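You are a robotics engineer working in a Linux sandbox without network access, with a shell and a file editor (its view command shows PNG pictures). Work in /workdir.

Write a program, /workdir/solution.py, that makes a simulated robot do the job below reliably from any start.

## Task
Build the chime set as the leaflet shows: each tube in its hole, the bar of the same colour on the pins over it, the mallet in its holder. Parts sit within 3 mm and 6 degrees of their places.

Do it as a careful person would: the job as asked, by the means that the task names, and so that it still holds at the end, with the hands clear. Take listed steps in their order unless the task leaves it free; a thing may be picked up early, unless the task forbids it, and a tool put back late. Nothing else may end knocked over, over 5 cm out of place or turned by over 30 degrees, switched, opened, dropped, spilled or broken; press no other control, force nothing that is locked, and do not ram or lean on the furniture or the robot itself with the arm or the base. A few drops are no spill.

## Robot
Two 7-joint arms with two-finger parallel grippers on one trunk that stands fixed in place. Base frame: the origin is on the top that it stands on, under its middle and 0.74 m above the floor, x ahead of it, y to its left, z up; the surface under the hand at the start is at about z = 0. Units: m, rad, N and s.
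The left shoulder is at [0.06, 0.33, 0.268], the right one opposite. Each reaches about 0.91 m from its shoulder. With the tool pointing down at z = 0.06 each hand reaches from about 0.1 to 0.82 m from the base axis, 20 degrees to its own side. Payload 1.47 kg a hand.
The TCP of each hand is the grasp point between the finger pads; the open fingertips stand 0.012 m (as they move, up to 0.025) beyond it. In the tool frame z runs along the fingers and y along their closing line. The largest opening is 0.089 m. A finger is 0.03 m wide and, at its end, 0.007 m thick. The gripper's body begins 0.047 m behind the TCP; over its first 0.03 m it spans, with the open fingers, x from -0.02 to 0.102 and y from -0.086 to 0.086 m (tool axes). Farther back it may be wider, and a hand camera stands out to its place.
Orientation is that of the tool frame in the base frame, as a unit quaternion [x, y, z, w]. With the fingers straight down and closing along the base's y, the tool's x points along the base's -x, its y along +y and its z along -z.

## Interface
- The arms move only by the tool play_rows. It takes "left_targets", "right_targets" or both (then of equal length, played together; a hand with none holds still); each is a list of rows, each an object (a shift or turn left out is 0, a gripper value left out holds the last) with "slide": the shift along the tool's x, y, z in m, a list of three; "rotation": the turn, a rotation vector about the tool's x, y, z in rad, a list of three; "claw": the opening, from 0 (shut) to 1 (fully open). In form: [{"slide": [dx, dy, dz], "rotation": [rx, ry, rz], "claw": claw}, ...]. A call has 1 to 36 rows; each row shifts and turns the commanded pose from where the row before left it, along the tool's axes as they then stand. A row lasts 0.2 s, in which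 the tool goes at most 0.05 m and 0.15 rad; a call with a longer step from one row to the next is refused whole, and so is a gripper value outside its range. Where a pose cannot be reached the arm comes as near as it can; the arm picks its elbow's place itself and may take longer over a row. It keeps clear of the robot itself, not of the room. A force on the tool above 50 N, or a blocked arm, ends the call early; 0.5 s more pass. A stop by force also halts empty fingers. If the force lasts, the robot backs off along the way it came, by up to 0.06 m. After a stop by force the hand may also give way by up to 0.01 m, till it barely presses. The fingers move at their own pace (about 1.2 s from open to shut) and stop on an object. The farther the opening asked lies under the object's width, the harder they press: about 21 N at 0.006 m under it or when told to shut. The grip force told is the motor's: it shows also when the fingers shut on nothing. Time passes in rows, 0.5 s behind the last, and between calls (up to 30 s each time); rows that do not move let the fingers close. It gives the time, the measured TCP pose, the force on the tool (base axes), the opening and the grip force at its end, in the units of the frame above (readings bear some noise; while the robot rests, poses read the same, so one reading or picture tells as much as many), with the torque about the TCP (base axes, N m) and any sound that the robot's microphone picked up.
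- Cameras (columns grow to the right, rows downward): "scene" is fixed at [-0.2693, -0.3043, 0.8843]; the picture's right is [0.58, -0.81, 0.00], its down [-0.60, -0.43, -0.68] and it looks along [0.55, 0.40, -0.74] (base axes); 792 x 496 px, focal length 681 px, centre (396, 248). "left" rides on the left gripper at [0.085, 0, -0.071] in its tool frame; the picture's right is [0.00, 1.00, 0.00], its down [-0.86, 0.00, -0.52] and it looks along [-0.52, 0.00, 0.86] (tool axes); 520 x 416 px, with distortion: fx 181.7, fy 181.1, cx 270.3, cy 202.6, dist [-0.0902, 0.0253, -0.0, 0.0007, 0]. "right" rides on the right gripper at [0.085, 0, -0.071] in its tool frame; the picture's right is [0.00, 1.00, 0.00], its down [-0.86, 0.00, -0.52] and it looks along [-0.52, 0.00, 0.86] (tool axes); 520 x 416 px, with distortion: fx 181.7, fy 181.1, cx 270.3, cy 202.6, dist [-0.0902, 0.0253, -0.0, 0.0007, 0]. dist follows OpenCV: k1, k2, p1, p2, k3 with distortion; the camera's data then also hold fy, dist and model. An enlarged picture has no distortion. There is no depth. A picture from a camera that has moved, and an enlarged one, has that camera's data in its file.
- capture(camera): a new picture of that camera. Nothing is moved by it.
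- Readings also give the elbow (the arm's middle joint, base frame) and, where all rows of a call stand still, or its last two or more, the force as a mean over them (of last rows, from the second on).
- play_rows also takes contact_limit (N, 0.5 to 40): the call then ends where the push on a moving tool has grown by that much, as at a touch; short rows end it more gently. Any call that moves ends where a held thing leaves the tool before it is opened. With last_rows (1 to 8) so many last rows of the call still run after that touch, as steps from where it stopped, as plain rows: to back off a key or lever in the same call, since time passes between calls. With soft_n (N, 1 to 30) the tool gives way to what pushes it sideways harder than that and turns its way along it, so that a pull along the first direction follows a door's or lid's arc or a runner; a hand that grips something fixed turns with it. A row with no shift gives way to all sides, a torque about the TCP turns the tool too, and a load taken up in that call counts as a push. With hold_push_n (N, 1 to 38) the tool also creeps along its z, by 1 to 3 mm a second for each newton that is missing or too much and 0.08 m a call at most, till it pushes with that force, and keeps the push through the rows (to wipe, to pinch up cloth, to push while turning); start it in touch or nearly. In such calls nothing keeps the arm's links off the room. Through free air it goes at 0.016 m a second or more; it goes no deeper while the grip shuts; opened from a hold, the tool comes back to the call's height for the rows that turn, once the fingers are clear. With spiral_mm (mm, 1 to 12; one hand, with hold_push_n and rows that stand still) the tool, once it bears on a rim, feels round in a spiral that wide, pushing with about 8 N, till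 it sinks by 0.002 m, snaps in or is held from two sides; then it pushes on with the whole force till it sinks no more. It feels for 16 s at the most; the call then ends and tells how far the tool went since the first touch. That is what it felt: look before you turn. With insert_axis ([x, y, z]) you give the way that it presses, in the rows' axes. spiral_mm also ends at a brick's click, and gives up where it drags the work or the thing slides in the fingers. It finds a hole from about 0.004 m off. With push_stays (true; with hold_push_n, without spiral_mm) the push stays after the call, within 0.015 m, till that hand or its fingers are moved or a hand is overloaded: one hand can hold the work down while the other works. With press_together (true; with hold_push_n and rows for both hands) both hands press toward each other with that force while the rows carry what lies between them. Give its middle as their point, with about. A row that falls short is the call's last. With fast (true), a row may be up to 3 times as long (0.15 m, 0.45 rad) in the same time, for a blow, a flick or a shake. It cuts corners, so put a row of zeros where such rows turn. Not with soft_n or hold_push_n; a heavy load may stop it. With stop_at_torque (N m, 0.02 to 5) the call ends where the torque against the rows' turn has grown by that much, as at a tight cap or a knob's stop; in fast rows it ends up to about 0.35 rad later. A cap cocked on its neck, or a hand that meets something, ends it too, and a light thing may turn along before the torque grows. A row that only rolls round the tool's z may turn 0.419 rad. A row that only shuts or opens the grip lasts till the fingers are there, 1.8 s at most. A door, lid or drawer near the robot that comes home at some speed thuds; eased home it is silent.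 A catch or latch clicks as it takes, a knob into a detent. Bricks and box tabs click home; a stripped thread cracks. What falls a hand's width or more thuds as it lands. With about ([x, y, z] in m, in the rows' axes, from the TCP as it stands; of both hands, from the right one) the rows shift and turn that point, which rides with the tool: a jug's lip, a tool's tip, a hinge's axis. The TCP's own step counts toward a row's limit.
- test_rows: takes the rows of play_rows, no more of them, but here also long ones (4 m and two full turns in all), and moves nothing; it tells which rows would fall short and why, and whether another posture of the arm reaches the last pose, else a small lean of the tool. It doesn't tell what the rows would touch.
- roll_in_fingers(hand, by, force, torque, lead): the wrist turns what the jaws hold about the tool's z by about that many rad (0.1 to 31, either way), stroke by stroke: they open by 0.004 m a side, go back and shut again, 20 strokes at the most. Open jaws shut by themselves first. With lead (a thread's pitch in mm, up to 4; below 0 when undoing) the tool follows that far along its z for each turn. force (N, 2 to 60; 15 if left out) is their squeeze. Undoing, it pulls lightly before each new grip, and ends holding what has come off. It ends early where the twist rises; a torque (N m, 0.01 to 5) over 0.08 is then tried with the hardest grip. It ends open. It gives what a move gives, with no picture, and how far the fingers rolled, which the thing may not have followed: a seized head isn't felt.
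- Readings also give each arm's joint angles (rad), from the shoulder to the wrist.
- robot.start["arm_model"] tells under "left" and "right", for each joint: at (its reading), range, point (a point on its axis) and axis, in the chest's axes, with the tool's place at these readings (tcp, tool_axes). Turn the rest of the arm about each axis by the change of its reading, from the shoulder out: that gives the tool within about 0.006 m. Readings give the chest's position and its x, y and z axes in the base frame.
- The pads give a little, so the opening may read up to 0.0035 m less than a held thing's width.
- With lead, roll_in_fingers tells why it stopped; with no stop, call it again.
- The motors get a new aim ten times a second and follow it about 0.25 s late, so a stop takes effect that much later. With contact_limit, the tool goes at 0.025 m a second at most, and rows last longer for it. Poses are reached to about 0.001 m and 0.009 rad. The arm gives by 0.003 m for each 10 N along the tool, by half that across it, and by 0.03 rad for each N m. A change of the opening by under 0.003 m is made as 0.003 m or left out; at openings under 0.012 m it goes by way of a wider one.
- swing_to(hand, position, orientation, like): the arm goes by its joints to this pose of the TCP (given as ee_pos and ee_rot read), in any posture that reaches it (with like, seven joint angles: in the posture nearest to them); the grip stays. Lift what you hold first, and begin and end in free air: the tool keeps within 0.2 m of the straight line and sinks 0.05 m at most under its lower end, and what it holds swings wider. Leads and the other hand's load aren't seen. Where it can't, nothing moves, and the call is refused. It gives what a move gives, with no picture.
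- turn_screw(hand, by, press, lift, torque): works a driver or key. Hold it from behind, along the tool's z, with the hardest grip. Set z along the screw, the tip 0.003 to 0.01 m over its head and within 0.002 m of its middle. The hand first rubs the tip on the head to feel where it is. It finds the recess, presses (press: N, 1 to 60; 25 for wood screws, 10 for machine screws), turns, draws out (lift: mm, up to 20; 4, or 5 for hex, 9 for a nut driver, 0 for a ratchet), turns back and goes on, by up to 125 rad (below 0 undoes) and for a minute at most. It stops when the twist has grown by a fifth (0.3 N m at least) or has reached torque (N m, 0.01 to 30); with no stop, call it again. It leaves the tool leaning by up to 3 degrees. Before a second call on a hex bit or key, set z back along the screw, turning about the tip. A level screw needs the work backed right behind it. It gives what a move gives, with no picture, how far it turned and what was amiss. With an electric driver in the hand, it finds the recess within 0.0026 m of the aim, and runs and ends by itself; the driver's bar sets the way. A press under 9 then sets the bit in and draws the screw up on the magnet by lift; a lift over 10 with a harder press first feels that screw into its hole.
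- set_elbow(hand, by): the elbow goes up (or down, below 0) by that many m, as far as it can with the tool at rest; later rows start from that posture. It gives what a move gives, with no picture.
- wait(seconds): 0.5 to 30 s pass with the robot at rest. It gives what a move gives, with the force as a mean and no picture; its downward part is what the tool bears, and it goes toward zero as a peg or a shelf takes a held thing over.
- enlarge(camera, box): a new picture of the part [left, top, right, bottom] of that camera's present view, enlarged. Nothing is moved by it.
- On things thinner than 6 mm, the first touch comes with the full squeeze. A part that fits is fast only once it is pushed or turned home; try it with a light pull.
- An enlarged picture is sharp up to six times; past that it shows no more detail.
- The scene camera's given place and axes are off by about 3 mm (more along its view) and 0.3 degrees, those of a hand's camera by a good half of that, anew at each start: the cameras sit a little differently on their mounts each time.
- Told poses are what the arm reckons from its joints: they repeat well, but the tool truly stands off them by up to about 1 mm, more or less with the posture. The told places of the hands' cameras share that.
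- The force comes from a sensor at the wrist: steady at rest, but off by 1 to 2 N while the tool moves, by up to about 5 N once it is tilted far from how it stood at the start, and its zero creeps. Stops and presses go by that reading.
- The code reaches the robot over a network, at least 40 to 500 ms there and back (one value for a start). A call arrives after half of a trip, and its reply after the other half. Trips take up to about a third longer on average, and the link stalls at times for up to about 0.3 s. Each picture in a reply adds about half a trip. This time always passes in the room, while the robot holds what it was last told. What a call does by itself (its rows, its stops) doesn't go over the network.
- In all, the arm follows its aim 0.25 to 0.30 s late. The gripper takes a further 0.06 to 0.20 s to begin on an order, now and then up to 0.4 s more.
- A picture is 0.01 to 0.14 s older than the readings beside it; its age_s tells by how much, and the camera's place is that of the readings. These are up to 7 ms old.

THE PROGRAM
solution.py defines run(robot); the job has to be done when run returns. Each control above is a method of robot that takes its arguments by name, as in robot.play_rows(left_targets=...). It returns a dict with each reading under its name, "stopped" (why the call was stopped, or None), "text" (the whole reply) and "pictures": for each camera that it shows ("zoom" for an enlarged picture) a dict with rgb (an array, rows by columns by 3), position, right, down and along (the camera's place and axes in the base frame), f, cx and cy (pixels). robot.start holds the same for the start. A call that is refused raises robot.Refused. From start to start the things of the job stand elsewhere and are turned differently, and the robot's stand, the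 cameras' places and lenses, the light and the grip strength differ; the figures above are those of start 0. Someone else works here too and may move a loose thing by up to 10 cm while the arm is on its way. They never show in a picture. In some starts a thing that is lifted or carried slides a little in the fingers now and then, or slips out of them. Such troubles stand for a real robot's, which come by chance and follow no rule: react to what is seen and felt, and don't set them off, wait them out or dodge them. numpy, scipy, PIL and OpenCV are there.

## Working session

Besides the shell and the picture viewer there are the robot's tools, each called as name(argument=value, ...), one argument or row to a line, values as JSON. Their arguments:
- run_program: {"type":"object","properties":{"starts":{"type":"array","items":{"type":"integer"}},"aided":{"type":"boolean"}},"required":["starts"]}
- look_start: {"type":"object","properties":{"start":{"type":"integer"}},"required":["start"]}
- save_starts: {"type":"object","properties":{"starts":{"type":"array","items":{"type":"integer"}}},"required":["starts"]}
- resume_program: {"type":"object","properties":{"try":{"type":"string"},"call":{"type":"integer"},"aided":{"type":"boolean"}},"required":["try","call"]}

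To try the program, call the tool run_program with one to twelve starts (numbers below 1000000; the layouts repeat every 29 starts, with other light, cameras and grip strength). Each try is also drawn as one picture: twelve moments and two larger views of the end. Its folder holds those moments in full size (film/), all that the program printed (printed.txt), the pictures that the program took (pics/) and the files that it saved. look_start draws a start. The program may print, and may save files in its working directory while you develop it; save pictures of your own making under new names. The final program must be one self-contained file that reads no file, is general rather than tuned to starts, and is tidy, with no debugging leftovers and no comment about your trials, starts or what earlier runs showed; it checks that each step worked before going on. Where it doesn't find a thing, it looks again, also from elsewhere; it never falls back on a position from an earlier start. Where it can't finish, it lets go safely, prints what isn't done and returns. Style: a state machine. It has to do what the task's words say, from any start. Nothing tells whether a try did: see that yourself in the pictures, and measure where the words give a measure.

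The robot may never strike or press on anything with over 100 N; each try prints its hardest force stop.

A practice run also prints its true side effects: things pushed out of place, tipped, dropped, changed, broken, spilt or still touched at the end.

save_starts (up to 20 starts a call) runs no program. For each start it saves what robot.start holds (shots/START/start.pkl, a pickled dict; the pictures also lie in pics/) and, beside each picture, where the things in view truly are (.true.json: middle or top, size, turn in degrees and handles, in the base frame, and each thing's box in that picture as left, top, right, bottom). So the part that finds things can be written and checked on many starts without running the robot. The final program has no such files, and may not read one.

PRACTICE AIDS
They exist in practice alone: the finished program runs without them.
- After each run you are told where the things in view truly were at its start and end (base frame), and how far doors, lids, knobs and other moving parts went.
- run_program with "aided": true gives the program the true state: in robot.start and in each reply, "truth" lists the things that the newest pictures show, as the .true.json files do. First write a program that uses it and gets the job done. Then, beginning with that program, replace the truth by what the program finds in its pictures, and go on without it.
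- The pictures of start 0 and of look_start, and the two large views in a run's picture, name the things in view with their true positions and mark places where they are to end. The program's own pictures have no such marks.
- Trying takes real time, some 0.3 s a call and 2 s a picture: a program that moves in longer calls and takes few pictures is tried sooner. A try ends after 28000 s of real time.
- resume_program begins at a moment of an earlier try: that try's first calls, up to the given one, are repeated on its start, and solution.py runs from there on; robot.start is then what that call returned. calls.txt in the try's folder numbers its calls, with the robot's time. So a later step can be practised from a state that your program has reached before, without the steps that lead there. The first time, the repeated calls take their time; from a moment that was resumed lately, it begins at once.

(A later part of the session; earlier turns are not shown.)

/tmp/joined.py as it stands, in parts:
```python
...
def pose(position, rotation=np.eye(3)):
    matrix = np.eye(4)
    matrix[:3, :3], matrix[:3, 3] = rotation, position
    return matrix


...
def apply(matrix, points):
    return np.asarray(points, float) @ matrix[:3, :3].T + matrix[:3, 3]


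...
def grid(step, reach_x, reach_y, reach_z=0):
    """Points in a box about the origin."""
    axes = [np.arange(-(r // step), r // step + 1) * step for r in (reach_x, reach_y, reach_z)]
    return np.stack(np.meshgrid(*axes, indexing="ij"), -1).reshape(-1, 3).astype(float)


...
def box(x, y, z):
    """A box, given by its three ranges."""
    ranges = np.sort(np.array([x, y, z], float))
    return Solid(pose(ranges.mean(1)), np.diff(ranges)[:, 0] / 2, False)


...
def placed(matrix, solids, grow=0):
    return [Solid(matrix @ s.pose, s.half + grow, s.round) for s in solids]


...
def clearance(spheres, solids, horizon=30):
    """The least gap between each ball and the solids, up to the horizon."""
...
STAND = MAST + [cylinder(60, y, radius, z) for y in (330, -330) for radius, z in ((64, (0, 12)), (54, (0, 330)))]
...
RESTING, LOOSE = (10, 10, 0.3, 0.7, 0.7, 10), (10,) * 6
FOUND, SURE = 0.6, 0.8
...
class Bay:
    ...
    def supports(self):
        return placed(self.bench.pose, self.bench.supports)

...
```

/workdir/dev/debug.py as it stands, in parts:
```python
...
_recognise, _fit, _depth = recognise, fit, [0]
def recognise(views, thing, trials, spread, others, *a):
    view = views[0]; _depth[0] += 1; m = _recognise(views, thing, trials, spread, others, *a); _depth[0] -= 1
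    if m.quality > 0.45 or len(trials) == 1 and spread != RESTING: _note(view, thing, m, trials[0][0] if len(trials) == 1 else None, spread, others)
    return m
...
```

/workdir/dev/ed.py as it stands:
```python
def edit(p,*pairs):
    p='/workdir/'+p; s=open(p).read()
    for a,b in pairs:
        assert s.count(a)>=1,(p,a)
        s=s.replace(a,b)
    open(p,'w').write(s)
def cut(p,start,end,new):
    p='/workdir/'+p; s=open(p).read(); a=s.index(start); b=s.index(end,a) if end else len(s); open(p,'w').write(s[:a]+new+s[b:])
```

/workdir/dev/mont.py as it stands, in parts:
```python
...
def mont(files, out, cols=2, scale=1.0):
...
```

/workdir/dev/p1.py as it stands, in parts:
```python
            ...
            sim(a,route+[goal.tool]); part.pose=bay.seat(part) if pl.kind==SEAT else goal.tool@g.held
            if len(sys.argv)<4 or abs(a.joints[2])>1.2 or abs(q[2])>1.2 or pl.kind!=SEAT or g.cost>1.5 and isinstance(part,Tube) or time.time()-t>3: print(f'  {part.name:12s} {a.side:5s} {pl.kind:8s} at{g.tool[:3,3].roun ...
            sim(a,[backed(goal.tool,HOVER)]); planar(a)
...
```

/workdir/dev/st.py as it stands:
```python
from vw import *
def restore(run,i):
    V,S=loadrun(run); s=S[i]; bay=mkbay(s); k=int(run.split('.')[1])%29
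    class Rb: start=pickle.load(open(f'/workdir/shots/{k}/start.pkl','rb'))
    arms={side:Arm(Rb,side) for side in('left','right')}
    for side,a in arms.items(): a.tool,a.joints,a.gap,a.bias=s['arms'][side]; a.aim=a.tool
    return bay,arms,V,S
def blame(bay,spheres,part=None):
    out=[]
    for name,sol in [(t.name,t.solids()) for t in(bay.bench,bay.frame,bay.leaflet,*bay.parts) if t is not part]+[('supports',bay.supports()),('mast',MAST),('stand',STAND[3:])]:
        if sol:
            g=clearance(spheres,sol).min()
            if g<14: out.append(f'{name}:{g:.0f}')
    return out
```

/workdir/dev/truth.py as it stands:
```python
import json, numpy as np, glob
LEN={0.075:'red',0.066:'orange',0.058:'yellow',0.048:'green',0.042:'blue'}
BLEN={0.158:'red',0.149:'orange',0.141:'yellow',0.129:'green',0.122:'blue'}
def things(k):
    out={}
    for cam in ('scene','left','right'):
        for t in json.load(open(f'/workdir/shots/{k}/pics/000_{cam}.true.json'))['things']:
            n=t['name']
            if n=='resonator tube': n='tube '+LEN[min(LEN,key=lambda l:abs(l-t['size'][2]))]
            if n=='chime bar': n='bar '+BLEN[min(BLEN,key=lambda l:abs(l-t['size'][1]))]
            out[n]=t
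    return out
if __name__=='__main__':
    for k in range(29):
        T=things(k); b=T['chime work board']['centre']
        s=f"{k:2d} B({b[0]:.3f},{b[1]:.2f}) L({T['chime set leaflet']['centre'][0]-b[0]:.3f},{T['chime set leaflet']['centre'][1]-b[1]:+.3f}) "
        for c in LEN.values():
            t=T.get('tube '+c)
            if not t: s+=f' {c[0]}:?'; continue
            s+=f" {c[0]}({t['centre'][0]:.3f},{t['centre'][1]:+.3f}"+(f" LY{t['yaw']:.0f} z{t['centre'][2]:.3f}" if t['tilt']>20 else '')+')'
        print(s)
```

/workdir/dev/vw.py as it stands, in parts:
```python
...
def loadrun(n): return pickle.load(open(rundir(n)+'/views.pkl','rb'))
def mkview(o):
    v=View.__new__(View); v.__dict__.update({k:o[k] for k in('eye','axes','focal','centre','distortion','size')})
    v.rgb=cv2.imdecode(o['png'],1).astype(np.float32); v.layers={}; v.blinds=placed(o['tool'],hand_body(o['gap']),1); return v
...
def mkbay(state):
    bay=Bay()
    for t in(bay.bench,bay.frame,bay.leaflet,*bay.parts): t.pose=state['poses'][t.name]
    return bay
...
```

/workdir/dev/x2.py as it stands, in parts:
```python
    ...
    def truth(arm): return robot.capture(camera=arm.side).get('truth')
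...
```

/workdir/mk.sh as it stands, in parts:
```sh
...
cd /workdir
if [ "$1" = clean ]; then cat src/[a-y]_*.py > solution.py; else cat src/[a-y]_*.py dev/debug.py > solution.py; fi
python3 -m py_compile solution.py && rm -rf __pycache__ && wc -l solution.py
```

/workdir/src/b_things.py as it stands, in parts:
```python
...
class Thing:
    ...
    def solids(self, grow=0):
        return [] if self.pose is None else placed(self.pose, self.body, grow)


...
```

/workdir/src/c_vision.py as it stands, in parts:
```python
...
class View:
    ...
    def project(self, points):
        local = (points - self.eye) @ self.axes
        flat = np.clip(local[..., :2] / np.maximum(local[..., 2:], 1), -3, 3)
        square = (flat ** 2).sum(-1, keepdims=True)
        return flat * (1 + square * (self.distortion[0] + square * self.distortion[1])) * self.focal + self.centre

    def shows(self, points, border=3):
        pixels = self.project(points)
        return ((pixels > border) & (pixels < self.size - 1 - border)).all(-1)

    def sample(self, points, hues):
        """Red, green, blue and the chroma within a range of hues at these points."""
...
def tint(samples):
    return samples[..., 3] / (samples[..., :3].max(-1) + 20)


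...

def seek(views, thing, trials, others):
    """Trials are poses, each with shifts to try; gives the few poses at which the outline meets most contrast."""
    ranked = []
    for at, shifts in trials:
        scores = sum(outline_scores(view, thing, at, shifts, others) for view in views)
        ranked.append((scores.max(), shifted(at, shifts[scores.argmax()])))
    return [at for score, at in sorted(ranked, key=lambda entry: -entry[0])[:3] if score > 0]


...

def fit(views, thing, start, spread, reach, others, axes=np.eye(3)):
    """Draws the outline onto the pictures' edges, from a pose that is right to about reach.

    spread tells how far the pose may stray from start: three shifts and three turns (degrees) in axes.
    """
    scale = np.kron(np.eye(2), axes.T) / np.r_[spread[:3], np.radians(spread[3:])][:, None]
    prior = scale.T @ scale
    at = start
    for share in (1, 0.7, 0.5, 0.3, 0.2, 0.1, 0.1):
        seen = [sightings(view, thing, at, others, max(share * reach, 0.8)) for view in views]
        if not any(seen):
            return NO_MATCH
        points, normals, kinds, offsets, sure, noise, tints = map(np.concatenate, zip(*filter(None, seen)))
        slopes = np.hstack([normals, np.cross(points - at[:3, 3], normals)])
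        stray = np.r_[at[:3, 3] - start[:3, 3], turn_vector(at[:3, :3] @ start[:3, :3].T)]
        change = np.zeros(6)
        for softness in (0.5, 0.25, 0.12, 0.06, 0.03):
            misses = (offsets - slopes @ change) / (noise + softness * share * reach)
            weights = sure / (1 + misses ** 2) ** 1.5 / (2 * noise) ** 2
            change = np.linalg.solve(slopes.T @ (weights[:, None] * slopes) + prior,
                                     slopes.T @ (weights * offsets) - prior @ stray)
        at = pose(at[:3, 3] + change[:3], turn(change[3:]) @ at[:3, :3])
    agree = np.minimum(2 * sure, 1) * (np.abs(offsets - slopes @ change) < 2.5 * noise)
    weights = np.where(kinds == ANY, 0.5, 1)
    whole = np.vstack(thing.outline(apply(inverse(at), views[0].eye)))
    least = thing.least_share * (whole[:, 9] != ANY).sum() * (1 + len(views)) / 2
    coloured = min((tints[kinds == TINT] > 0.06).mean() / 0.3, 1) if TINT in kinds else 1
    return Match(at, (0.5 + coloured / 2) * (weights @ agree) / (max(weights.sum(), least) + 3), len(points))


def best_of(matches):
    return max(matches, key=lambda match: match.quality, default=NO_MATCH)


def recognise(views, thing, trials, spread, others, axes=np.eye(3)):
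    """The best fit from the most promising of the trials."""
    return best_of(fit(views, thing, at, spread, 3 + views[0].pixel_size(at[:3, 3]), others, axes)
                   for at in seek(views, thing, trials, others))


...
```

```bash
cd /workdir; cat > dev/a1.py <<'EOF'
from st import *
import truth
from scipy import ndimage
def tname(t):
    if t['name']=='resonator tube': return truth.LEN[min(truth.LEN,key=lambda l:abs(l-t['size'][2]))]+' tube'
    if t['name']=='chime bar': return truth.BLEN[min(truth.BLEN,key=lambda l:abs(l-t['size'][1]))]+' bar'
    return t['name'].replace('chime ','')
def middle(part,at): return apply(at,part.foot/2 if part.name!='mallet' else -76.6*Z)
def cases(ks=range(8)):
    for k in ks:
        V,R=loadrun(f'15.{k}')
        for i,r in enumerate(R):
            if len(r['views'])<4: continue
            T={tname(t):t for ts in r['truths'] for t in ts or []}
            if r['name'] not in T: continue
            bay=mkbay(r); off=(bay.bench.pose[:3,3]-1000*np.array(T['frame']['centre'])-(0,11.3,0))*(1,1,0) if 'frame' in T else 0
            yield f'{k}:{i}',V,r,bay,next(p for p in bay.parts if p.name==r['name']),T,off
def clouds(views,hues,centre,known):
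    cells=(centre*(1,1,0)+68*Z+grid(4,180,220,68)).reshape(91,-1,3)
    level=np.min([tint(view.sample(cells,hues))*view.shows(cells) for view in views],0).reshape(91,111,35)**2
    cells=cells.reshape(91,111,35,3)
    near,wide=ndimage.gaussian_filter(level,(1.2,1.2,.7)),ndimage.gaussian_filter(level,(3,3,0))
    flanks=[np.roll(wide,step,(0,1))+np.roll(wide,np.negative(step),(0,1)) for step in((10,0),(0,10),(7,7),(7,-7))]
    strength=near-.25*np.max(flanks,0)-.25*np.mean(flanks,0)
    some=strength>.004
    strength[some]*=clearance(np.column_stack([cells[some],np.zeros(some.sum())]),known)>0
    while strength.max()>.006:
        top=np.unravel_index(strength.argmax(),strength.shape)
        labels=ndimage.label(strength>.35*strength[top])[0]; mine=labels==labels[top]
        yield cells[mine],strength[mine]
        strength[ndimage.binary_dilation(mine,iterations=3)]=0
def tumbled(part,cloud,weights):
    centre=np.average(cloud,0,weights)
    if isinstance(part,Tube):
        tilts=[(t,s) for t in range(0,181,15) for s in np.linspace(0,360,int(24*np.sin(np.radians(t)))+1,endpoint=False)]
        return [(pose(centre,Rotation.from_euler('yz',a,degrees=True).as_matrix())@pose(6*Z),grid(3,6,6,9)) for a in tilts]
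    axis=np.linalg.eigh(np.cov(cloud.T,aweights=weights))[1][:,2]
    yaw,pitch=np.degrees([np.arctan2(axis[1],axis[0]),-np.arcsin(axis[2])])
    span=np.ptp(cloud@axis); slack=min(max(part.length-span,0)/2+10,60)
    out=[]
    if isinstance(part,Bar):
        for dy,dp,roll in itertools.product((-3,0,3),(-4,0,4),range(-75,91,15)):
            R=Rotation.from_euler('xyz',(roll,pitch+dp,yaw+dy),degrees=True).as_matrix()
            out.append((pose(centre,R)@pose(-part.foot/2),grid(3,0,6,9)[:,None]@Rotation.from_euler('z',yaw,degrees=True).as_matrix().T+np.outer(np.arange(-slack,slack,5),axis)))
    else:
        for dy,dp,sense in itertools.product((-3,0,3),(-4,0,4),(90,-90)):
            R=Rotation.from_euler('yz',(pitch+dp+sense,yaw+dy),degrees=True).as_matrix()
            out.append((pose(centre,R)@pose(-part.mark),grid(2,0,4,6)[:,None]@Rotation.from_euler('z',yaw,degrees=True).as_matrix().T+np.outer(np.arange(-slack,slack,3),axis)))
    return [(a,s.reshape(-1,3)) for a,s in out]
def anyhow(bay,views,part,centre):
    known=[s for t in(bay.leaflet,*bay.parts) if t is not part and t.hues==part.hues for s in t.solids(6)]+bay.leaflet.solids(10)+bay.frame.solids()+bay.bench.solids(4)+placed(bay.bench.pose,bay.bench.supports[:2],-1)
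    others=bay.solids(part)+STAND; found=[]
    for cloud,w in itertools.islice(clouds(views,part.hues,centre,known),4):
        if len(cloud)<8: continue
        found.append(recognise(views,part,tumbled(part,cloud,w),LOOSE,others))
        if found[-1].quality>SURE: break
    return best_of(found),[round(float(m.quality),2) for m in found]
if __name__=='__main__':
    for tag,V,r,bay,part,T,off in cases([int(a) for a in sys.argv[1:]] or range(8)):
        views=[mkview(V[r['views'][j][0]]) for j in (0,1,3)]
        t=time.time(); m,qs=anyhow(bay,views,part,r['near']); tr=T[part.name]; c=1000*np.array(tr['centre'])+off
        e=None if m.pose is None else (middle(part,m.pose)-c).round(1)
        print(tag,f'{part.name:11s}',qs,'OK ' if e is not None and np.linalg.norm(e)<3.5 else 'BAD',e,'tilt',tr['tilt'],None if m.pose is None else round(np.degrees(np.arccos(m.pose[2,2]))),'true',(c-r['near']*(1,1,0)).round(),f'{time.time()-t:.1f}s')
EOF
(python3 dev/a1.py 0 1 2 3 > /tmp/o1 2>&1 & python3 dev/a1.py 4 5 6 7 > /tmp/o2 2>&1; wait); cat /tmp/o1 /tmp/o2
```

```text
0:0 green bar   [0.99] OK  [0.8 0.2 0.5] tilt 0 3 true [ 2.  1. 25.] 11.6s
0:1 red bar     [0.97] OK  [ 0.1 -0.2  0.6] tilt 180 1 true [ -6. 145.  30.] 4.4s
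0:2 blue bar    [0.37, 0.46, 0.44] BAD [-41.2  -0.6   5.7] tilt 5 56 true [ 0. 36. 33.] 30.1s
0:3 yellow bar  [0.99] OK  [ 0.1 -0.5 -0.1] tilt 180 3 true [-8. 20. 89.] 13.2s
0:4 red tube    [0.85] BAD [ 3.8 -4.3 -2.3] tilt 88 86 true [-144.  -97.   14.] 8.0s
0:5 orange tube [0.78, 0.65, 0.67, 0.39] OK  [ 1.1 -1.4 -1. ] tilt 88 83 true [ 30. -98.  26.] 30.1s
0:6 yellow tube [0.88] OK  [ 1.3 -0.5  0.1] tilt 87 84 true [ 29. -61.  26.] 7.3s
0:7 mallet      [0.49, 0.46, 0.43, 0.43] BAD [171.6 -69.  -47.9] tilt 87 160 true [-119.   -8.   20.] 13.8s
1:0 green bar   [0.97] OK  [-1.2  1.6  0.4] tilt 180 0 true [ 0. 31. 89.] 11.0s
1:1 red bar     [0.47, 0.69, 0.99] OK  [-0.5  1.9  0.4] tilt 0 2 true [ 1. 37. 93.] 25.8s
1:2 blue bar    [0.97] OK  [-0.3  1.5  1.3] tilt 4 4 true [ 1.  6. 28.] 9.4s
1:3 yellow bar  [0.36, 0.39, 0.09] BAD [  39.8  187.7 -135.3] tilt 1 51 true [-181.   -3.  280.] 29.9s
1:4 red tube    [0.61, 0.63, 0.68, 0.47] BAD [ 5.6 -4.4 61.9] tilt 0 163 true [  1.  -1. 124.] 27.5s
1:5 orange tube [0.95] OK  [-1.1  2.2  1.1] tilt 86 87 true [ 32. -14.  99.] 8.5s
1:6 mallet      [0.59, 0.47, 0.45, 0.0] BAD [-30.6 158.2   9.3] tilt 58 149 true [-2.  4. 61.] 10.1s
2:0 green bar   [0.98] OK  [ 0.2  0.9 -1. ] tilt 180 1 true [  3. 137.  30.] 4.2s
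2:1 orange bar  [0.48, 0.46, 0.0, 0.47] BAD [ 52.    1.  -32.7] tilt 13 74 true [-0. 20. 91.] 23.2s
2:2 yellow bar  [0.46, 0.48, 0.51, 0.99] OK  [ 0.4 -0.  -0.2] tilt 180 0 true [-1. -3. 89.] 34.2s
2:3 red tube    [0.91] OK  [0.2 0.1 0.1] tilt 87 87 true [ -3. -54. 100.] 7.6s
2:4 orange tube [0.64, 0.06, 0.7, 0.48] BAD [159.8 -28.4  16.1] tilt 10 97 true [-0.  2. 68.] 17.8s
2:5 yellow tube [0.61, 0.87] OK  [0.8 2.2 1.6] tilt 0 3 true [-17. -54.  73.] 9.7s
2:6 mallet      [0.48, 0.55, 0.39, 0.47] BAD [ 20.4 227.5 131. ] tilt 92 17 true [ 64. -71.  15.] 10.4s
3:0 green bar   [0.92] OK  [-0.  -0.5  0.1] tilt 0 0 true [-2. 28. 30.] 8.5s
3:1 red bar     [0.78, 0.46, 0.27, 0.36] BAD [ 1.3 -0.9  6.4] tilt 28 15 true [ 1. 33. 20.] 41.0s
3:2 blue bar    [0.62, 0.95] OK  [-0.1 -0.9  0.3] tilt 180 2 true [ 7. 45. 89.] 13.7s
3:3 yellow bar  [0.99] OK  [ 0.5 -0.5 -0.1] tilt 0 1 true [-4. 11. 25.] 10.9s
3:4 red tube    [0.87] BAD [ 4.1  0.3 -1.5] tilt 88 86 true [-98.  89.  14.] 5.9s
3:5 orange tube [0.64, 0.75, 0.0, 0.32] BAD [112.8 150.8 -46.5] tilt 0 99 true [ 11. -39. 123.] 22.8s
3:6 yellow tube [0.9] OK  [ 0.4  0.1 -0.3] tilt 78 77 true [  3.   8. 104.] 7.3s
3:7 mallet      [0.37, 0.4, 0.54, 0.54] BAD [-38.8 230.5 -82.4] tilt 0 100 true [  1. -35. 101.] 6.3s
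4:0 green bar   [0.94] OK  [ 0.6 -0.5 -0.1] tilt 0 1 true [-2. 44. 89.] 12.2s
4:1 orange bar  [0.66, 0.0, 0.33, 0.0] BAD [ 0.9  5.5 16.6] tilt 154 70 true [  0. -13.  20.] 12.1s
4:2 red bar     [0.99] OK  [0.5 0.2 0.3] tilt 0 2 true [ 3. 52. 25.] 14.7s
4:3 blue bar    [0.99] OK  [ 0.3  0.6 -0.1] tilt 0 1 true [ 1. 33. 25.] 11.1s
4:4 yellow bar  [0.99] OK  [0.4 0.4 1.2] tilt 0 0 true [-1. -1. 25.] 11.3s
4:5 red tube    [0.89] OK  [ 0.7 -0.7 -0.3] tilt 88 89 true [ -12. -162.   26.] 7.7s
4:6 orange tube [0.76, 0.42, 0.45, 0.37] BAD [ 2.8 -3.3  9.9] tilt 87 105 true [-6. 15. 99.] 24.5s
4:7 yellow tube [0.64, 0.88] OK  [0.7 0.6 0.6] tilt 0 1 true [ 2. 12. 41.] 13.3s
4:8 mallet      [0.5, 0.39, 0.43, 0.48] BAD [ 92.9 117.3 -33.4] tilt 67 7 true [-28.  57.  50.] 10.0s
5:0 green bar   [0.98] OK  [-0.3  0.5  0.3] tilt 0 1 true [-0. 33. 25.] 10.0s
5:1 red bar     [0.99] OK  [-0.2 -0.1  0.1] tilt 0 0 true [-1. -0. 25.] 14.8s
5:2 blue bar    [0.98] OK  [-0.4  0.3 -0.5] tilt 180 1 true [ 1. 32. 89.] 5.3s
5:3 yellow bar  [0.99] OK  [-0.9 -0.1 -0.2] tilt 0 3 true [ 0. 62. 25.] 11.9s
5:4 red tube    [0.84] OK  [ 3.  -0.2 -1.7] tilt 88 87 true [ -30. -102.   14.] 8.3s
5:6 yellow tube [0.86] OK  [-0.2 -0.1  0.1] tilt 87 87 true [-27. -23.  26.] 6.2s
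5:7 mallet      [0.4, 0.52, 0.67, 0.48] BAD [88.6 73.3 40.4] tilt 88 0 true [ 13. -10.  19.] 11.0s
6:0 green bar   [0.51, 0.97] OK  [-0.5  2.  -0.7] tilt 0 2 true [ -0.  22. 107.] 17.1s
6:1 orange bar  [0.49, 0.17, 0.54, 0.12] BAD [  17.7 -128.4   16.4] tilt 0 6 true [-1. -4. 89.] 15.5s
6:2 red bar     [0.99] OK  [-0.1  1.6 -0.7] tilt 0 1 true [ 1. 26. 25.] 13.1s
6:3 blue bar    [0.74, 0.74, 0.73, 0.73] BAD [0.2 0.8 8.7] tilt 0 37 true [-0. 47. 89.] 25.0s
6:4 yellow bar  [0.96] OK  [-0.3  1.6 -1. ] tilt 12 12 true [ 0. 36. 28.] 11.2s
6:5 red tube    [0.82] OK  [-1.1  2.3 -1.3] tilt 88 85 true [-5. 53. 26.] 5.6s
6:6 orange tube [0.68, 0.59, 0.49, 0.39] BAD [ -7.1 138.2 -38.4] tilt 0 99 true [ 17. -54. 123.] 20.2s
6:7 yellow tube [0.65, 0.68, 0.86] OK  [-0.7  0.9  0.2] tilt 92 92 true [-10. -98. 102.] 19.3s
6:8 mallet      [0.41, 0.67, 0.44, 0.47] BAD [64.4 -1.6 41.9] tilt 88 0 true [38. 58. 18.] 8.1s
7:0 green bar   [0.99] OK  [-0.5 -0.4  0.3] tilt 0 4 true [ 1. 36. 25.] 8.7s
7:1 red bar     [0.99] OK  [0.1 0.3 1.8] tilt 0 5 true [ 3. 29. 25.] 13.9s
7:2 blue bar    [0.99] OK  [-0.1 -0.4  0.5] tilt 0 0 true [ 3. 37. 25.] 9.1s
7:3 yellow bar  [0.91] OK  [-0.2 -0.7  0.4] tilt 13 10 true [ 4. 77. 94.] 10.7s
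7:4 red tube    [0.72, 0.59] OK  [3.  1.5 0.3] tilt 88 90 true [-26.  83.  14.] 13.1s
7:5 orange tube [0.75, 0.89] OK  [-0.8  0.3  0. ] tilt 90 90 true [ -1. -25.  98.] 14.3s
7:6 yellow tube [0.51, 0.78, 0.53, 0.49] OK  [-0.6 -0.  -0.6] tilt 86 84 true [-31. -59.  26.] 25.3s
7:7 mallet      [0.68, 0.62, 0.45, 0.44] BAD [-116.3  303.3   15.9] tilt 92 155 true [  65. -111.   15.] 11.7s
```

```bash
cd /workdir; cat > /tmp/a.py <<'EOF'
import sys; sys.path.insert(0,'/workdir/dev')
from a1 import *
ims=[]
for tag,V,r,bay,part,T,off in cases([2,3,6]):
    if tag not in('2:1','3:5','6:1','6:6'): continue
    c=1000*np.array(T[part.name]['centre'])+off
    for j in(0,1,3):
        v=mkview(V[r['views'][j][0]]); v.sample(c[None,None],part.hues); L=v.layers[part.hues]
        p=v.project(c).astype(int); x0,y0=np.clip(p-80,0,v.size-160)
        a=np.clip(L[y0:y0+160,x0:x0+160,:3],0,255).astype(np.uint8)[:,:,::-1]; t=(np.clip(tint(L[y0:y0+160,x0:x0+160]),0,1)*255).astype(np.uint8)
        ims+= [cv2.resize(a,None,fx=1.4,fy=1.4),cv2.resize(cv2.applyColorMap(t,cv2.COLORMAP_TURBO),None,fx=1.4,fy=1.4)]
mont(ims,'/workdir/view/m1.png',6,1)
EOF
python3 /tmp/a.py
```

```text
(no output)
```

View /workdir/view/m1.png

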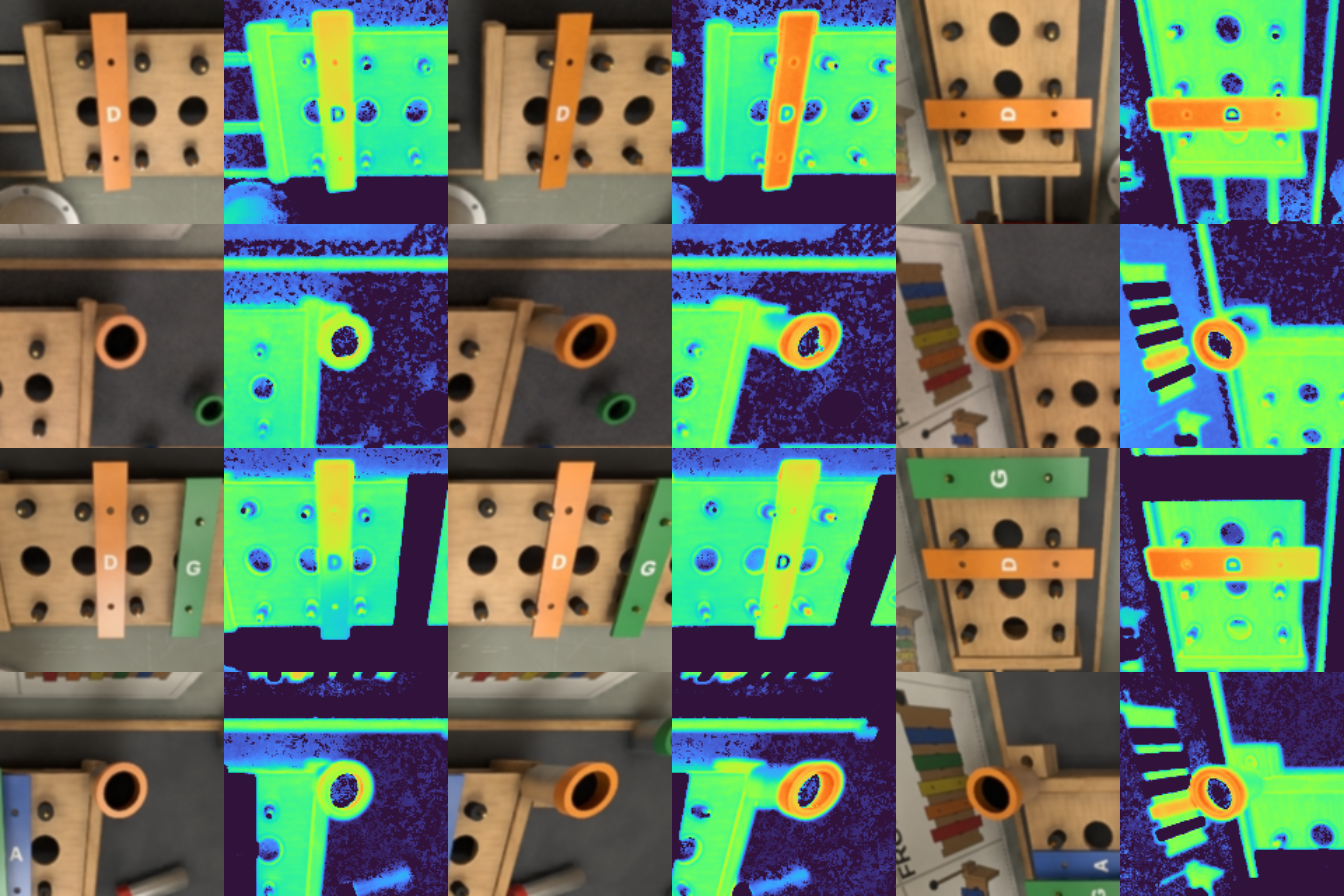

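```bash
cd /workdir; python3 - <<'EOF'
import sys; sys.path.insert(0,'/workdir/dev')
from ed import *
edit('src/c_vision.py',
('def seek(views, thing, trials, others):','def seek(views, thing, trials, others, count):'),
('key=lambda entry: -entry[0])[:3]','key=lambda entry: -entry[0])[:count]'),
('others, axes=np.eye(3)):\n    """The best fit from','others, axes=np.eye(3), count=3):\n    """The best fit from'),
('seek(views, thing, trials, others))','seek(views, thing, trials, others, count))'))
edit('dev/debug.py',("spread, others, *a):\n    view = views[0]; _depth[0] += 1; m = _recognise(views, thing, trials, spread, others, *a)","spread, others, *a, **k):\n    view = views[0]; _depth[0] += 1; m = _recognise(views, thing, trials, spread, others, *a, **k)"))
cut('dev/a1.py','def clouds(',None,'''def clouds(views,hues,centre,least,known):
    cells=(centre*(1,1,0)+88*Z+grid(4,180,220,88)).reshape(91,111,-1,3)
    flat=cells.reshape(91,-1,3)
    excess=[np.maximum(tint(view.sample(flat,hues))*view.shows(flat)-least,0)+.01 for view in views]
    strength=ndimage.gaussian_filter(np.exp(np.log(excess).mean(0)).reshape(cells.shape[:3]),.7)
    some=strength>.04
    strength[some]*=clearance(np.column_stack([cells[some],np.zeros(some.sum())]),known)>0
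    while strength.max()>.05:
        top=np.unravel_index(strength.argmax(),strength.shape)
        labels=ndimage.label(strength>max(.5*strength[top],.04))[0]; mine=labels==labels[top]
        if mine.sum()>8: yield cells[mine],strength[mine]**2
        strength[ndimage.binary_dilation(mine,iterations=3)]=0
def tumbled(part,cloud,weights):
    centre=np.average(cloud,0,weights)
    if isinstance(part,Tube):
        tilts=[(t,s) for t in range(0,181,15) for s in np.linspace(0,360,int(24*np.sin(np.radians(t)))+1,endpoint=False)]
        return [(pose(centre,Rotation.from_euler('yz',a,degrees=True).as_matrix())@pose(6*Z),grid(3,6,6,9)) for a in tilts]
    axis=np.linalg.eigh(np.cov(cloud.T,aweights=weights))[1][:,2]
    yaw,pitch=np.degrees([np.arctan2(axis[1],axis[0]),-np.arcsin(axis[2])])
    span=np.ptp(cloud@axis); slack=min(max(part.length-span,0)/2+12,60)
    R0=Rotation.from_euler('yz',(pitch,yaw),degrees=True).as_matrix()
    out=[]
    if isinstance(part,Bar):
        for dp,roll in itertools.product((-4,0,4),range(-75,91,15)):
            R=Rotation.from_euler('xyz',(roll,pitch+dp,yaw),degrees=True).as_matrix()
            out.append((pose(centre,R)@pose(-part.foot/2),(grid(1,slack/5,2,4)*(5,3,3))@R0.T))
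    else:
        for dy,dp,sense in itertools.product((-2,0,2),(-3,0,3),(90,-90)):
            R=Rotation.from_euler('yz',(pitch+dp+sense,yaw+dy),degrees=True).as_matrix()
            out.append((pose(centre,R)@pose(-part.mark),(grid(1,slack/3,2,3)*(3,2,2))@R0.T))
    return out
def anyhow(bay,views,part,centre):
    known=[s for t in bay.parts if t is not part and t.hues==part.hues for s in t.solids(6)]+bay.leaflet.solids(10)+bay.frame.solids()+bay.bench.solids(8)+placed(bay.bench.pose,bay.bench.supports[:2],-1)
    deck=apply(bay.frame.pose,grid(6,60,120))[None]
    least=np.percentile(np.concatenate([tint(v.sample(deck,part.hues))[v.shows(deck)] for v in views]),80)+.04
    if part is bay.mallet:
        least=.1; rim=[box((s*93,s*106),(-410,392),(0,20)) for s in(1,-1)]+[box((-106,106),(-410,-397),(0,20)),box((-900,900),(160,900),(0,60)),box((-75,75),(-145,145),(0,300)),box((170,900),(-900,900),(0,900))]
        known+=placed(bay.bench.pose,rim)+[s for t in bay.parts if t is not part for s in t.solids(6)]
    others=bay.solids(part)+STAND; found=[]
    for cloud,w in itertools.islice(clouds(views,part.hues,centre,least,known),4):
        found.append(recognise(views,part,tumbled(part,cloud,w),LOOSE,others,count=12))
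        if found[-1].quality>SURE: break
    return best_of(found),[round(float(m.quality),2) for m in found]
if __name__=='__main__':
    for tag,V,r,bay,part,T,off in cases([int(a) for a in sys.argv[2:]] or range(8)):
        if sys.argv[1] not in part.name: continue
        views=[mkview(V[r['views'][j][0]]) for j in (0,1,2,3)]
        t=time.time(); m,qs=anyhow(bay,views,part,r['near']); tr=T[part.name]; c=1000*np.array(tr['centre'])+off
        e=None if m.pose is None else (middle(part,m.pose)-c).round(1)
        ok=e is not None and np.linalg.norm(e)<3.5
        print(tag,f'{part.name:11s}',qs,'OK ' if ok else 'BAD',e,'tilt',tr['tilt'],None if m.pose is None else round(np.degrees(np.arccos(m.pose[2,2]))),'' if ok else (c-r['near']*(1,1,0)).round(),f'{time.time()-t:.0f}s')
''')
EOF
(python3 dev/a1.py "" 0 1 2 3 > /tmp/o1 2>&1 & python3 dev/a1.py "" 4 5 6 7 > /tmp/o2 2>&1; wait); cat /tmp/o1 /tmp/o2
```

```text
0:0 green bar   [0.99] OK  [ 0.8  0.  -0.1] tilt 0 2  4s
0:1 red bar     [0.97] OK  [ 0.  -0.2  0.2] tilt 180 1  5s
0:2 blue bar    [0.99] OK  [0.5 0.1 0.6] tilt 5 9  4s
0:3 yellow bar  [0.99] OK  [ 0.  -0.5 -0.2] tilt 180 1  5s
0:4 red tube    [0.9] OK  [ 0.2 -0.7  0.2] tilt 88 90  12s
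0:5 orange tube [0.8] OK  [ 0.8 -0.9 -0.1] tilt 88 87  12s
0:6 yellow tube [0.83] OK  [0.8 0.2 1.1] tilt 87 89  9s
0:7 mallet      [0.54, 0.53, 0.51, 0.34] BAD [162.5 -82.3   5.9] tilt 87 65 [-119.   -8.   20.] 17s
1:0 green bar   [0.97] OK  [-1.2  1.5  0.4] tilt 180 2  4s
1:1 red bar     [0.98] OK  [-0.5  2.   0.5] tilt 0 1  4s
1:2 blue bar    [0.98] OK  [-0.3  1.6  1.4] tilt 4 4  4s
1:3 yellow bar  [0.08, 0.32, 0.33, 0.29] BAD [  17.3  222.5 -159.7] tilt 1 64 [-181.   -3.  280.] 26s
1:4 red tube    [0.69, 0.68, 0.92] OK  [-0.9  2.   0.1] tilt 0 0  26s
1:5 orange tube [0.94] OK  [-1.1  2.1  1. ] tilt 86 86  11s
1:6 mallet      [0.38, 0.49, 0.84] OK  [-0.2  0.4  0.4] tilt 58 58  15s
2:0 green bar   [0.98] OK  [ 0.3  0.8 -0.9] tilt 180 0  5s
2:1 orange bar  [0.42, 0.58, 0.5, 0.57] BAD [ 30.8   9.3 -21.8] tilt 13 28 [-0. 20. 91.] 24s
2:2 yellow bar  [0.99] OK  [ 0.4  0.  -0.2] tilt 180 0  5s
2:3 red tube    [0.9] OK  [ 0.2  0.  -0.1] tilt 87 87  10s
2:4 orange tube [0.77, 0.46, 0.31, 0.43] BAD [40.5 24.  20.7] tilt 10 102 [-0.  2. 68.] 28s
2:5 yellow tube [0.63, 0.86] BAD [-1.   4.9  1.6] tilt 0 9 [-17. -54.  73.] 19s
2:6 mallet      [0.46, 0.54, 0.44, 0.53] BAD [-57.6 100.   21.8] tilt 92 176 [ 64. -71.  15.] 16s
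3:0 green bar   [0.94] OK  [-0.  -0.6 -0.2] tilt 0 1  4s
3:1 red bar     [0.51, 0.8] BAD [ 1.2 -0.7  4.9] tilt 28 5 [ 1. 33. 20.] 15s
3:2 blue bar    [0.96] OK  [-0.  -0.9 -0.1] tilt 180 2  4s
3:3 yellow bar  [0.99] OK  [ 0.4 -0.5 -0.2] tilt 0 3  4s
3:4 red tube    [0.88] OK  [ 0.3 -1.  -0.5] tilt 88 89  11s
3:5 orange tube [0.91] OK  [0.7 0.2 0.4] tilt 0 1  11s
3:6 yellow tube [0.88] OK  [ 0.4  0.1 -0.2] tilt 78 77  10s
3:7 mallet      [0.38, 0.98] OK  [ 0.8  0.6 -0.1] tilt 0 0  9s
4:0 green bar   [0.95] OK  [ 0.6 -0.5 -0.1] tilt 0 1  5s
4:1 orange bar  [0.91] BAD [ 0.7 -1.   5.4] tilt 154 14 [  0. -13.  20.] 4s
4:2 red bar     [0.99] OK  [0.5 0.2 0.1] tilt 0 2  5s
4:3 blue bar    [0.99] OK  [ 0.2  0.6 -0.3] tilt 0 1  4s
4:4 yellow bar  [0.99] OK  [0.3 0.3 0.7] tilt 0 0  5s
4:5 red tube    [0.87] OK  [ 0.6 -0.7 -0.2] tilt 88 89  11s
4:6 orange tube [0.9] OK  [ 0.3 -0.  -0.8] tilt 87 85  11s
4:7 yellow tube [0.87] BAD [-1.3  6.2  1.7] tilt 0 14 [ 2. 12. 41.] 10s
4:8 mallet      [0.41, 0.74, 0.34, 0.39] OK  [-0.6  0.2 -0.2] tilt 67 66  14s
5:0 green bar   [0.99] OK  [-0.3  0.4  0.3] tilt 0 2  4s
5:1 red bar     [0.99] OK  [-0.2 -0.1 -0.3] tilt 0 0  4s
5:2 blue bar    [0.98] OK  [-0.6  0.3 -0.3] tilt 180 1  4s
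5:3 yellow bar  [0.99] OK  [-0.9 -0.2 -0.4] tilt 0 2  4s
5:4 red tube    [0.87] BAD [ 2.4 -0.5 -2.5] tilt 88 86 [ -30. -102.   14.] 9s
5:6 yellow tube [0.82] OK  [-0.2  0.   0.2] tilt 87 86  10s
5:7 mallet      [0.37, 0.7, 0.54, 0.95] OK  [ 0.2  0.3 -0.3] tilt 88 87  17s
6:0 green bar   [0.97] OK  [-0.6  2.  -0.6] tilt 0 1  3s
6:1 orange bar  [0.42, 0.97] OK  [-0.2  2.3 -0.4] tilt 0 0  9s
6:2 red bar     [0.99] OK  [-0.1  1.7 -0.3] tilt 0 2  5s
6:3 blue bar    [0.78, 0.59, 0.74, 0.52] OK  [-0.3  1.6 -0.8] tilt 0 2  15s
6:4 yellow bar  [0.95] OK  [-0.2  1.7 -0.4] tilt 12 13  4s
6:5 red tube    [0.83] OK  [-1.3  2.3 -1.6] tilt 88 85  10s
6:6 orange tube [0.65, 0.91] OK  [-0.4  3.4  0.6] tilt 0 4  16s
6:7 yellow tube [0.67, 0.89] OK  [-0.7  1.   0.5] tilt 92 93  17s
6:8 mallet      [0.45, 0.58, 0.68, 0.37] BAD [61.   2.3 42. ] tilt 88 4 [38. 58. 18.] 16s
7:0 green bar   [0.99] OK  [-0.5 -0.4 -0.1] tilt 0 4  4s
7:1 red bar     [0.99] OK  [0.1 0.3 1.1] tilt 0 3  5s
7:2 blue bar    [0.99] OK  [-0.  -0.4  0.6] tilt 0 1  5s
7:3 yellow bar  [0.89] OK  [-0.1 -0.7  0.4] tilt 13 11  4s
7:4 red tube    [0.73, 0.69, 0.69] OK  [ 2.6  1.7 -0.4] tilt 88 90  31s
7:5 orange tube [0.74, 0.92] OK  [-0.8 -0.  -0.5] tilt 90 90  16s
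7:6 yellow tube [0.65, 0.81] BAD [-3.2 -2.  -4.3] tilt 86 72 [-31. -59.  26.] 17s
7:7 mallet      [0.44, 0.5, 0.46, 0.46] BAD [-69.5 136.5   9.3] tilt 92 175 [  65. -111.   15.] 17s
```

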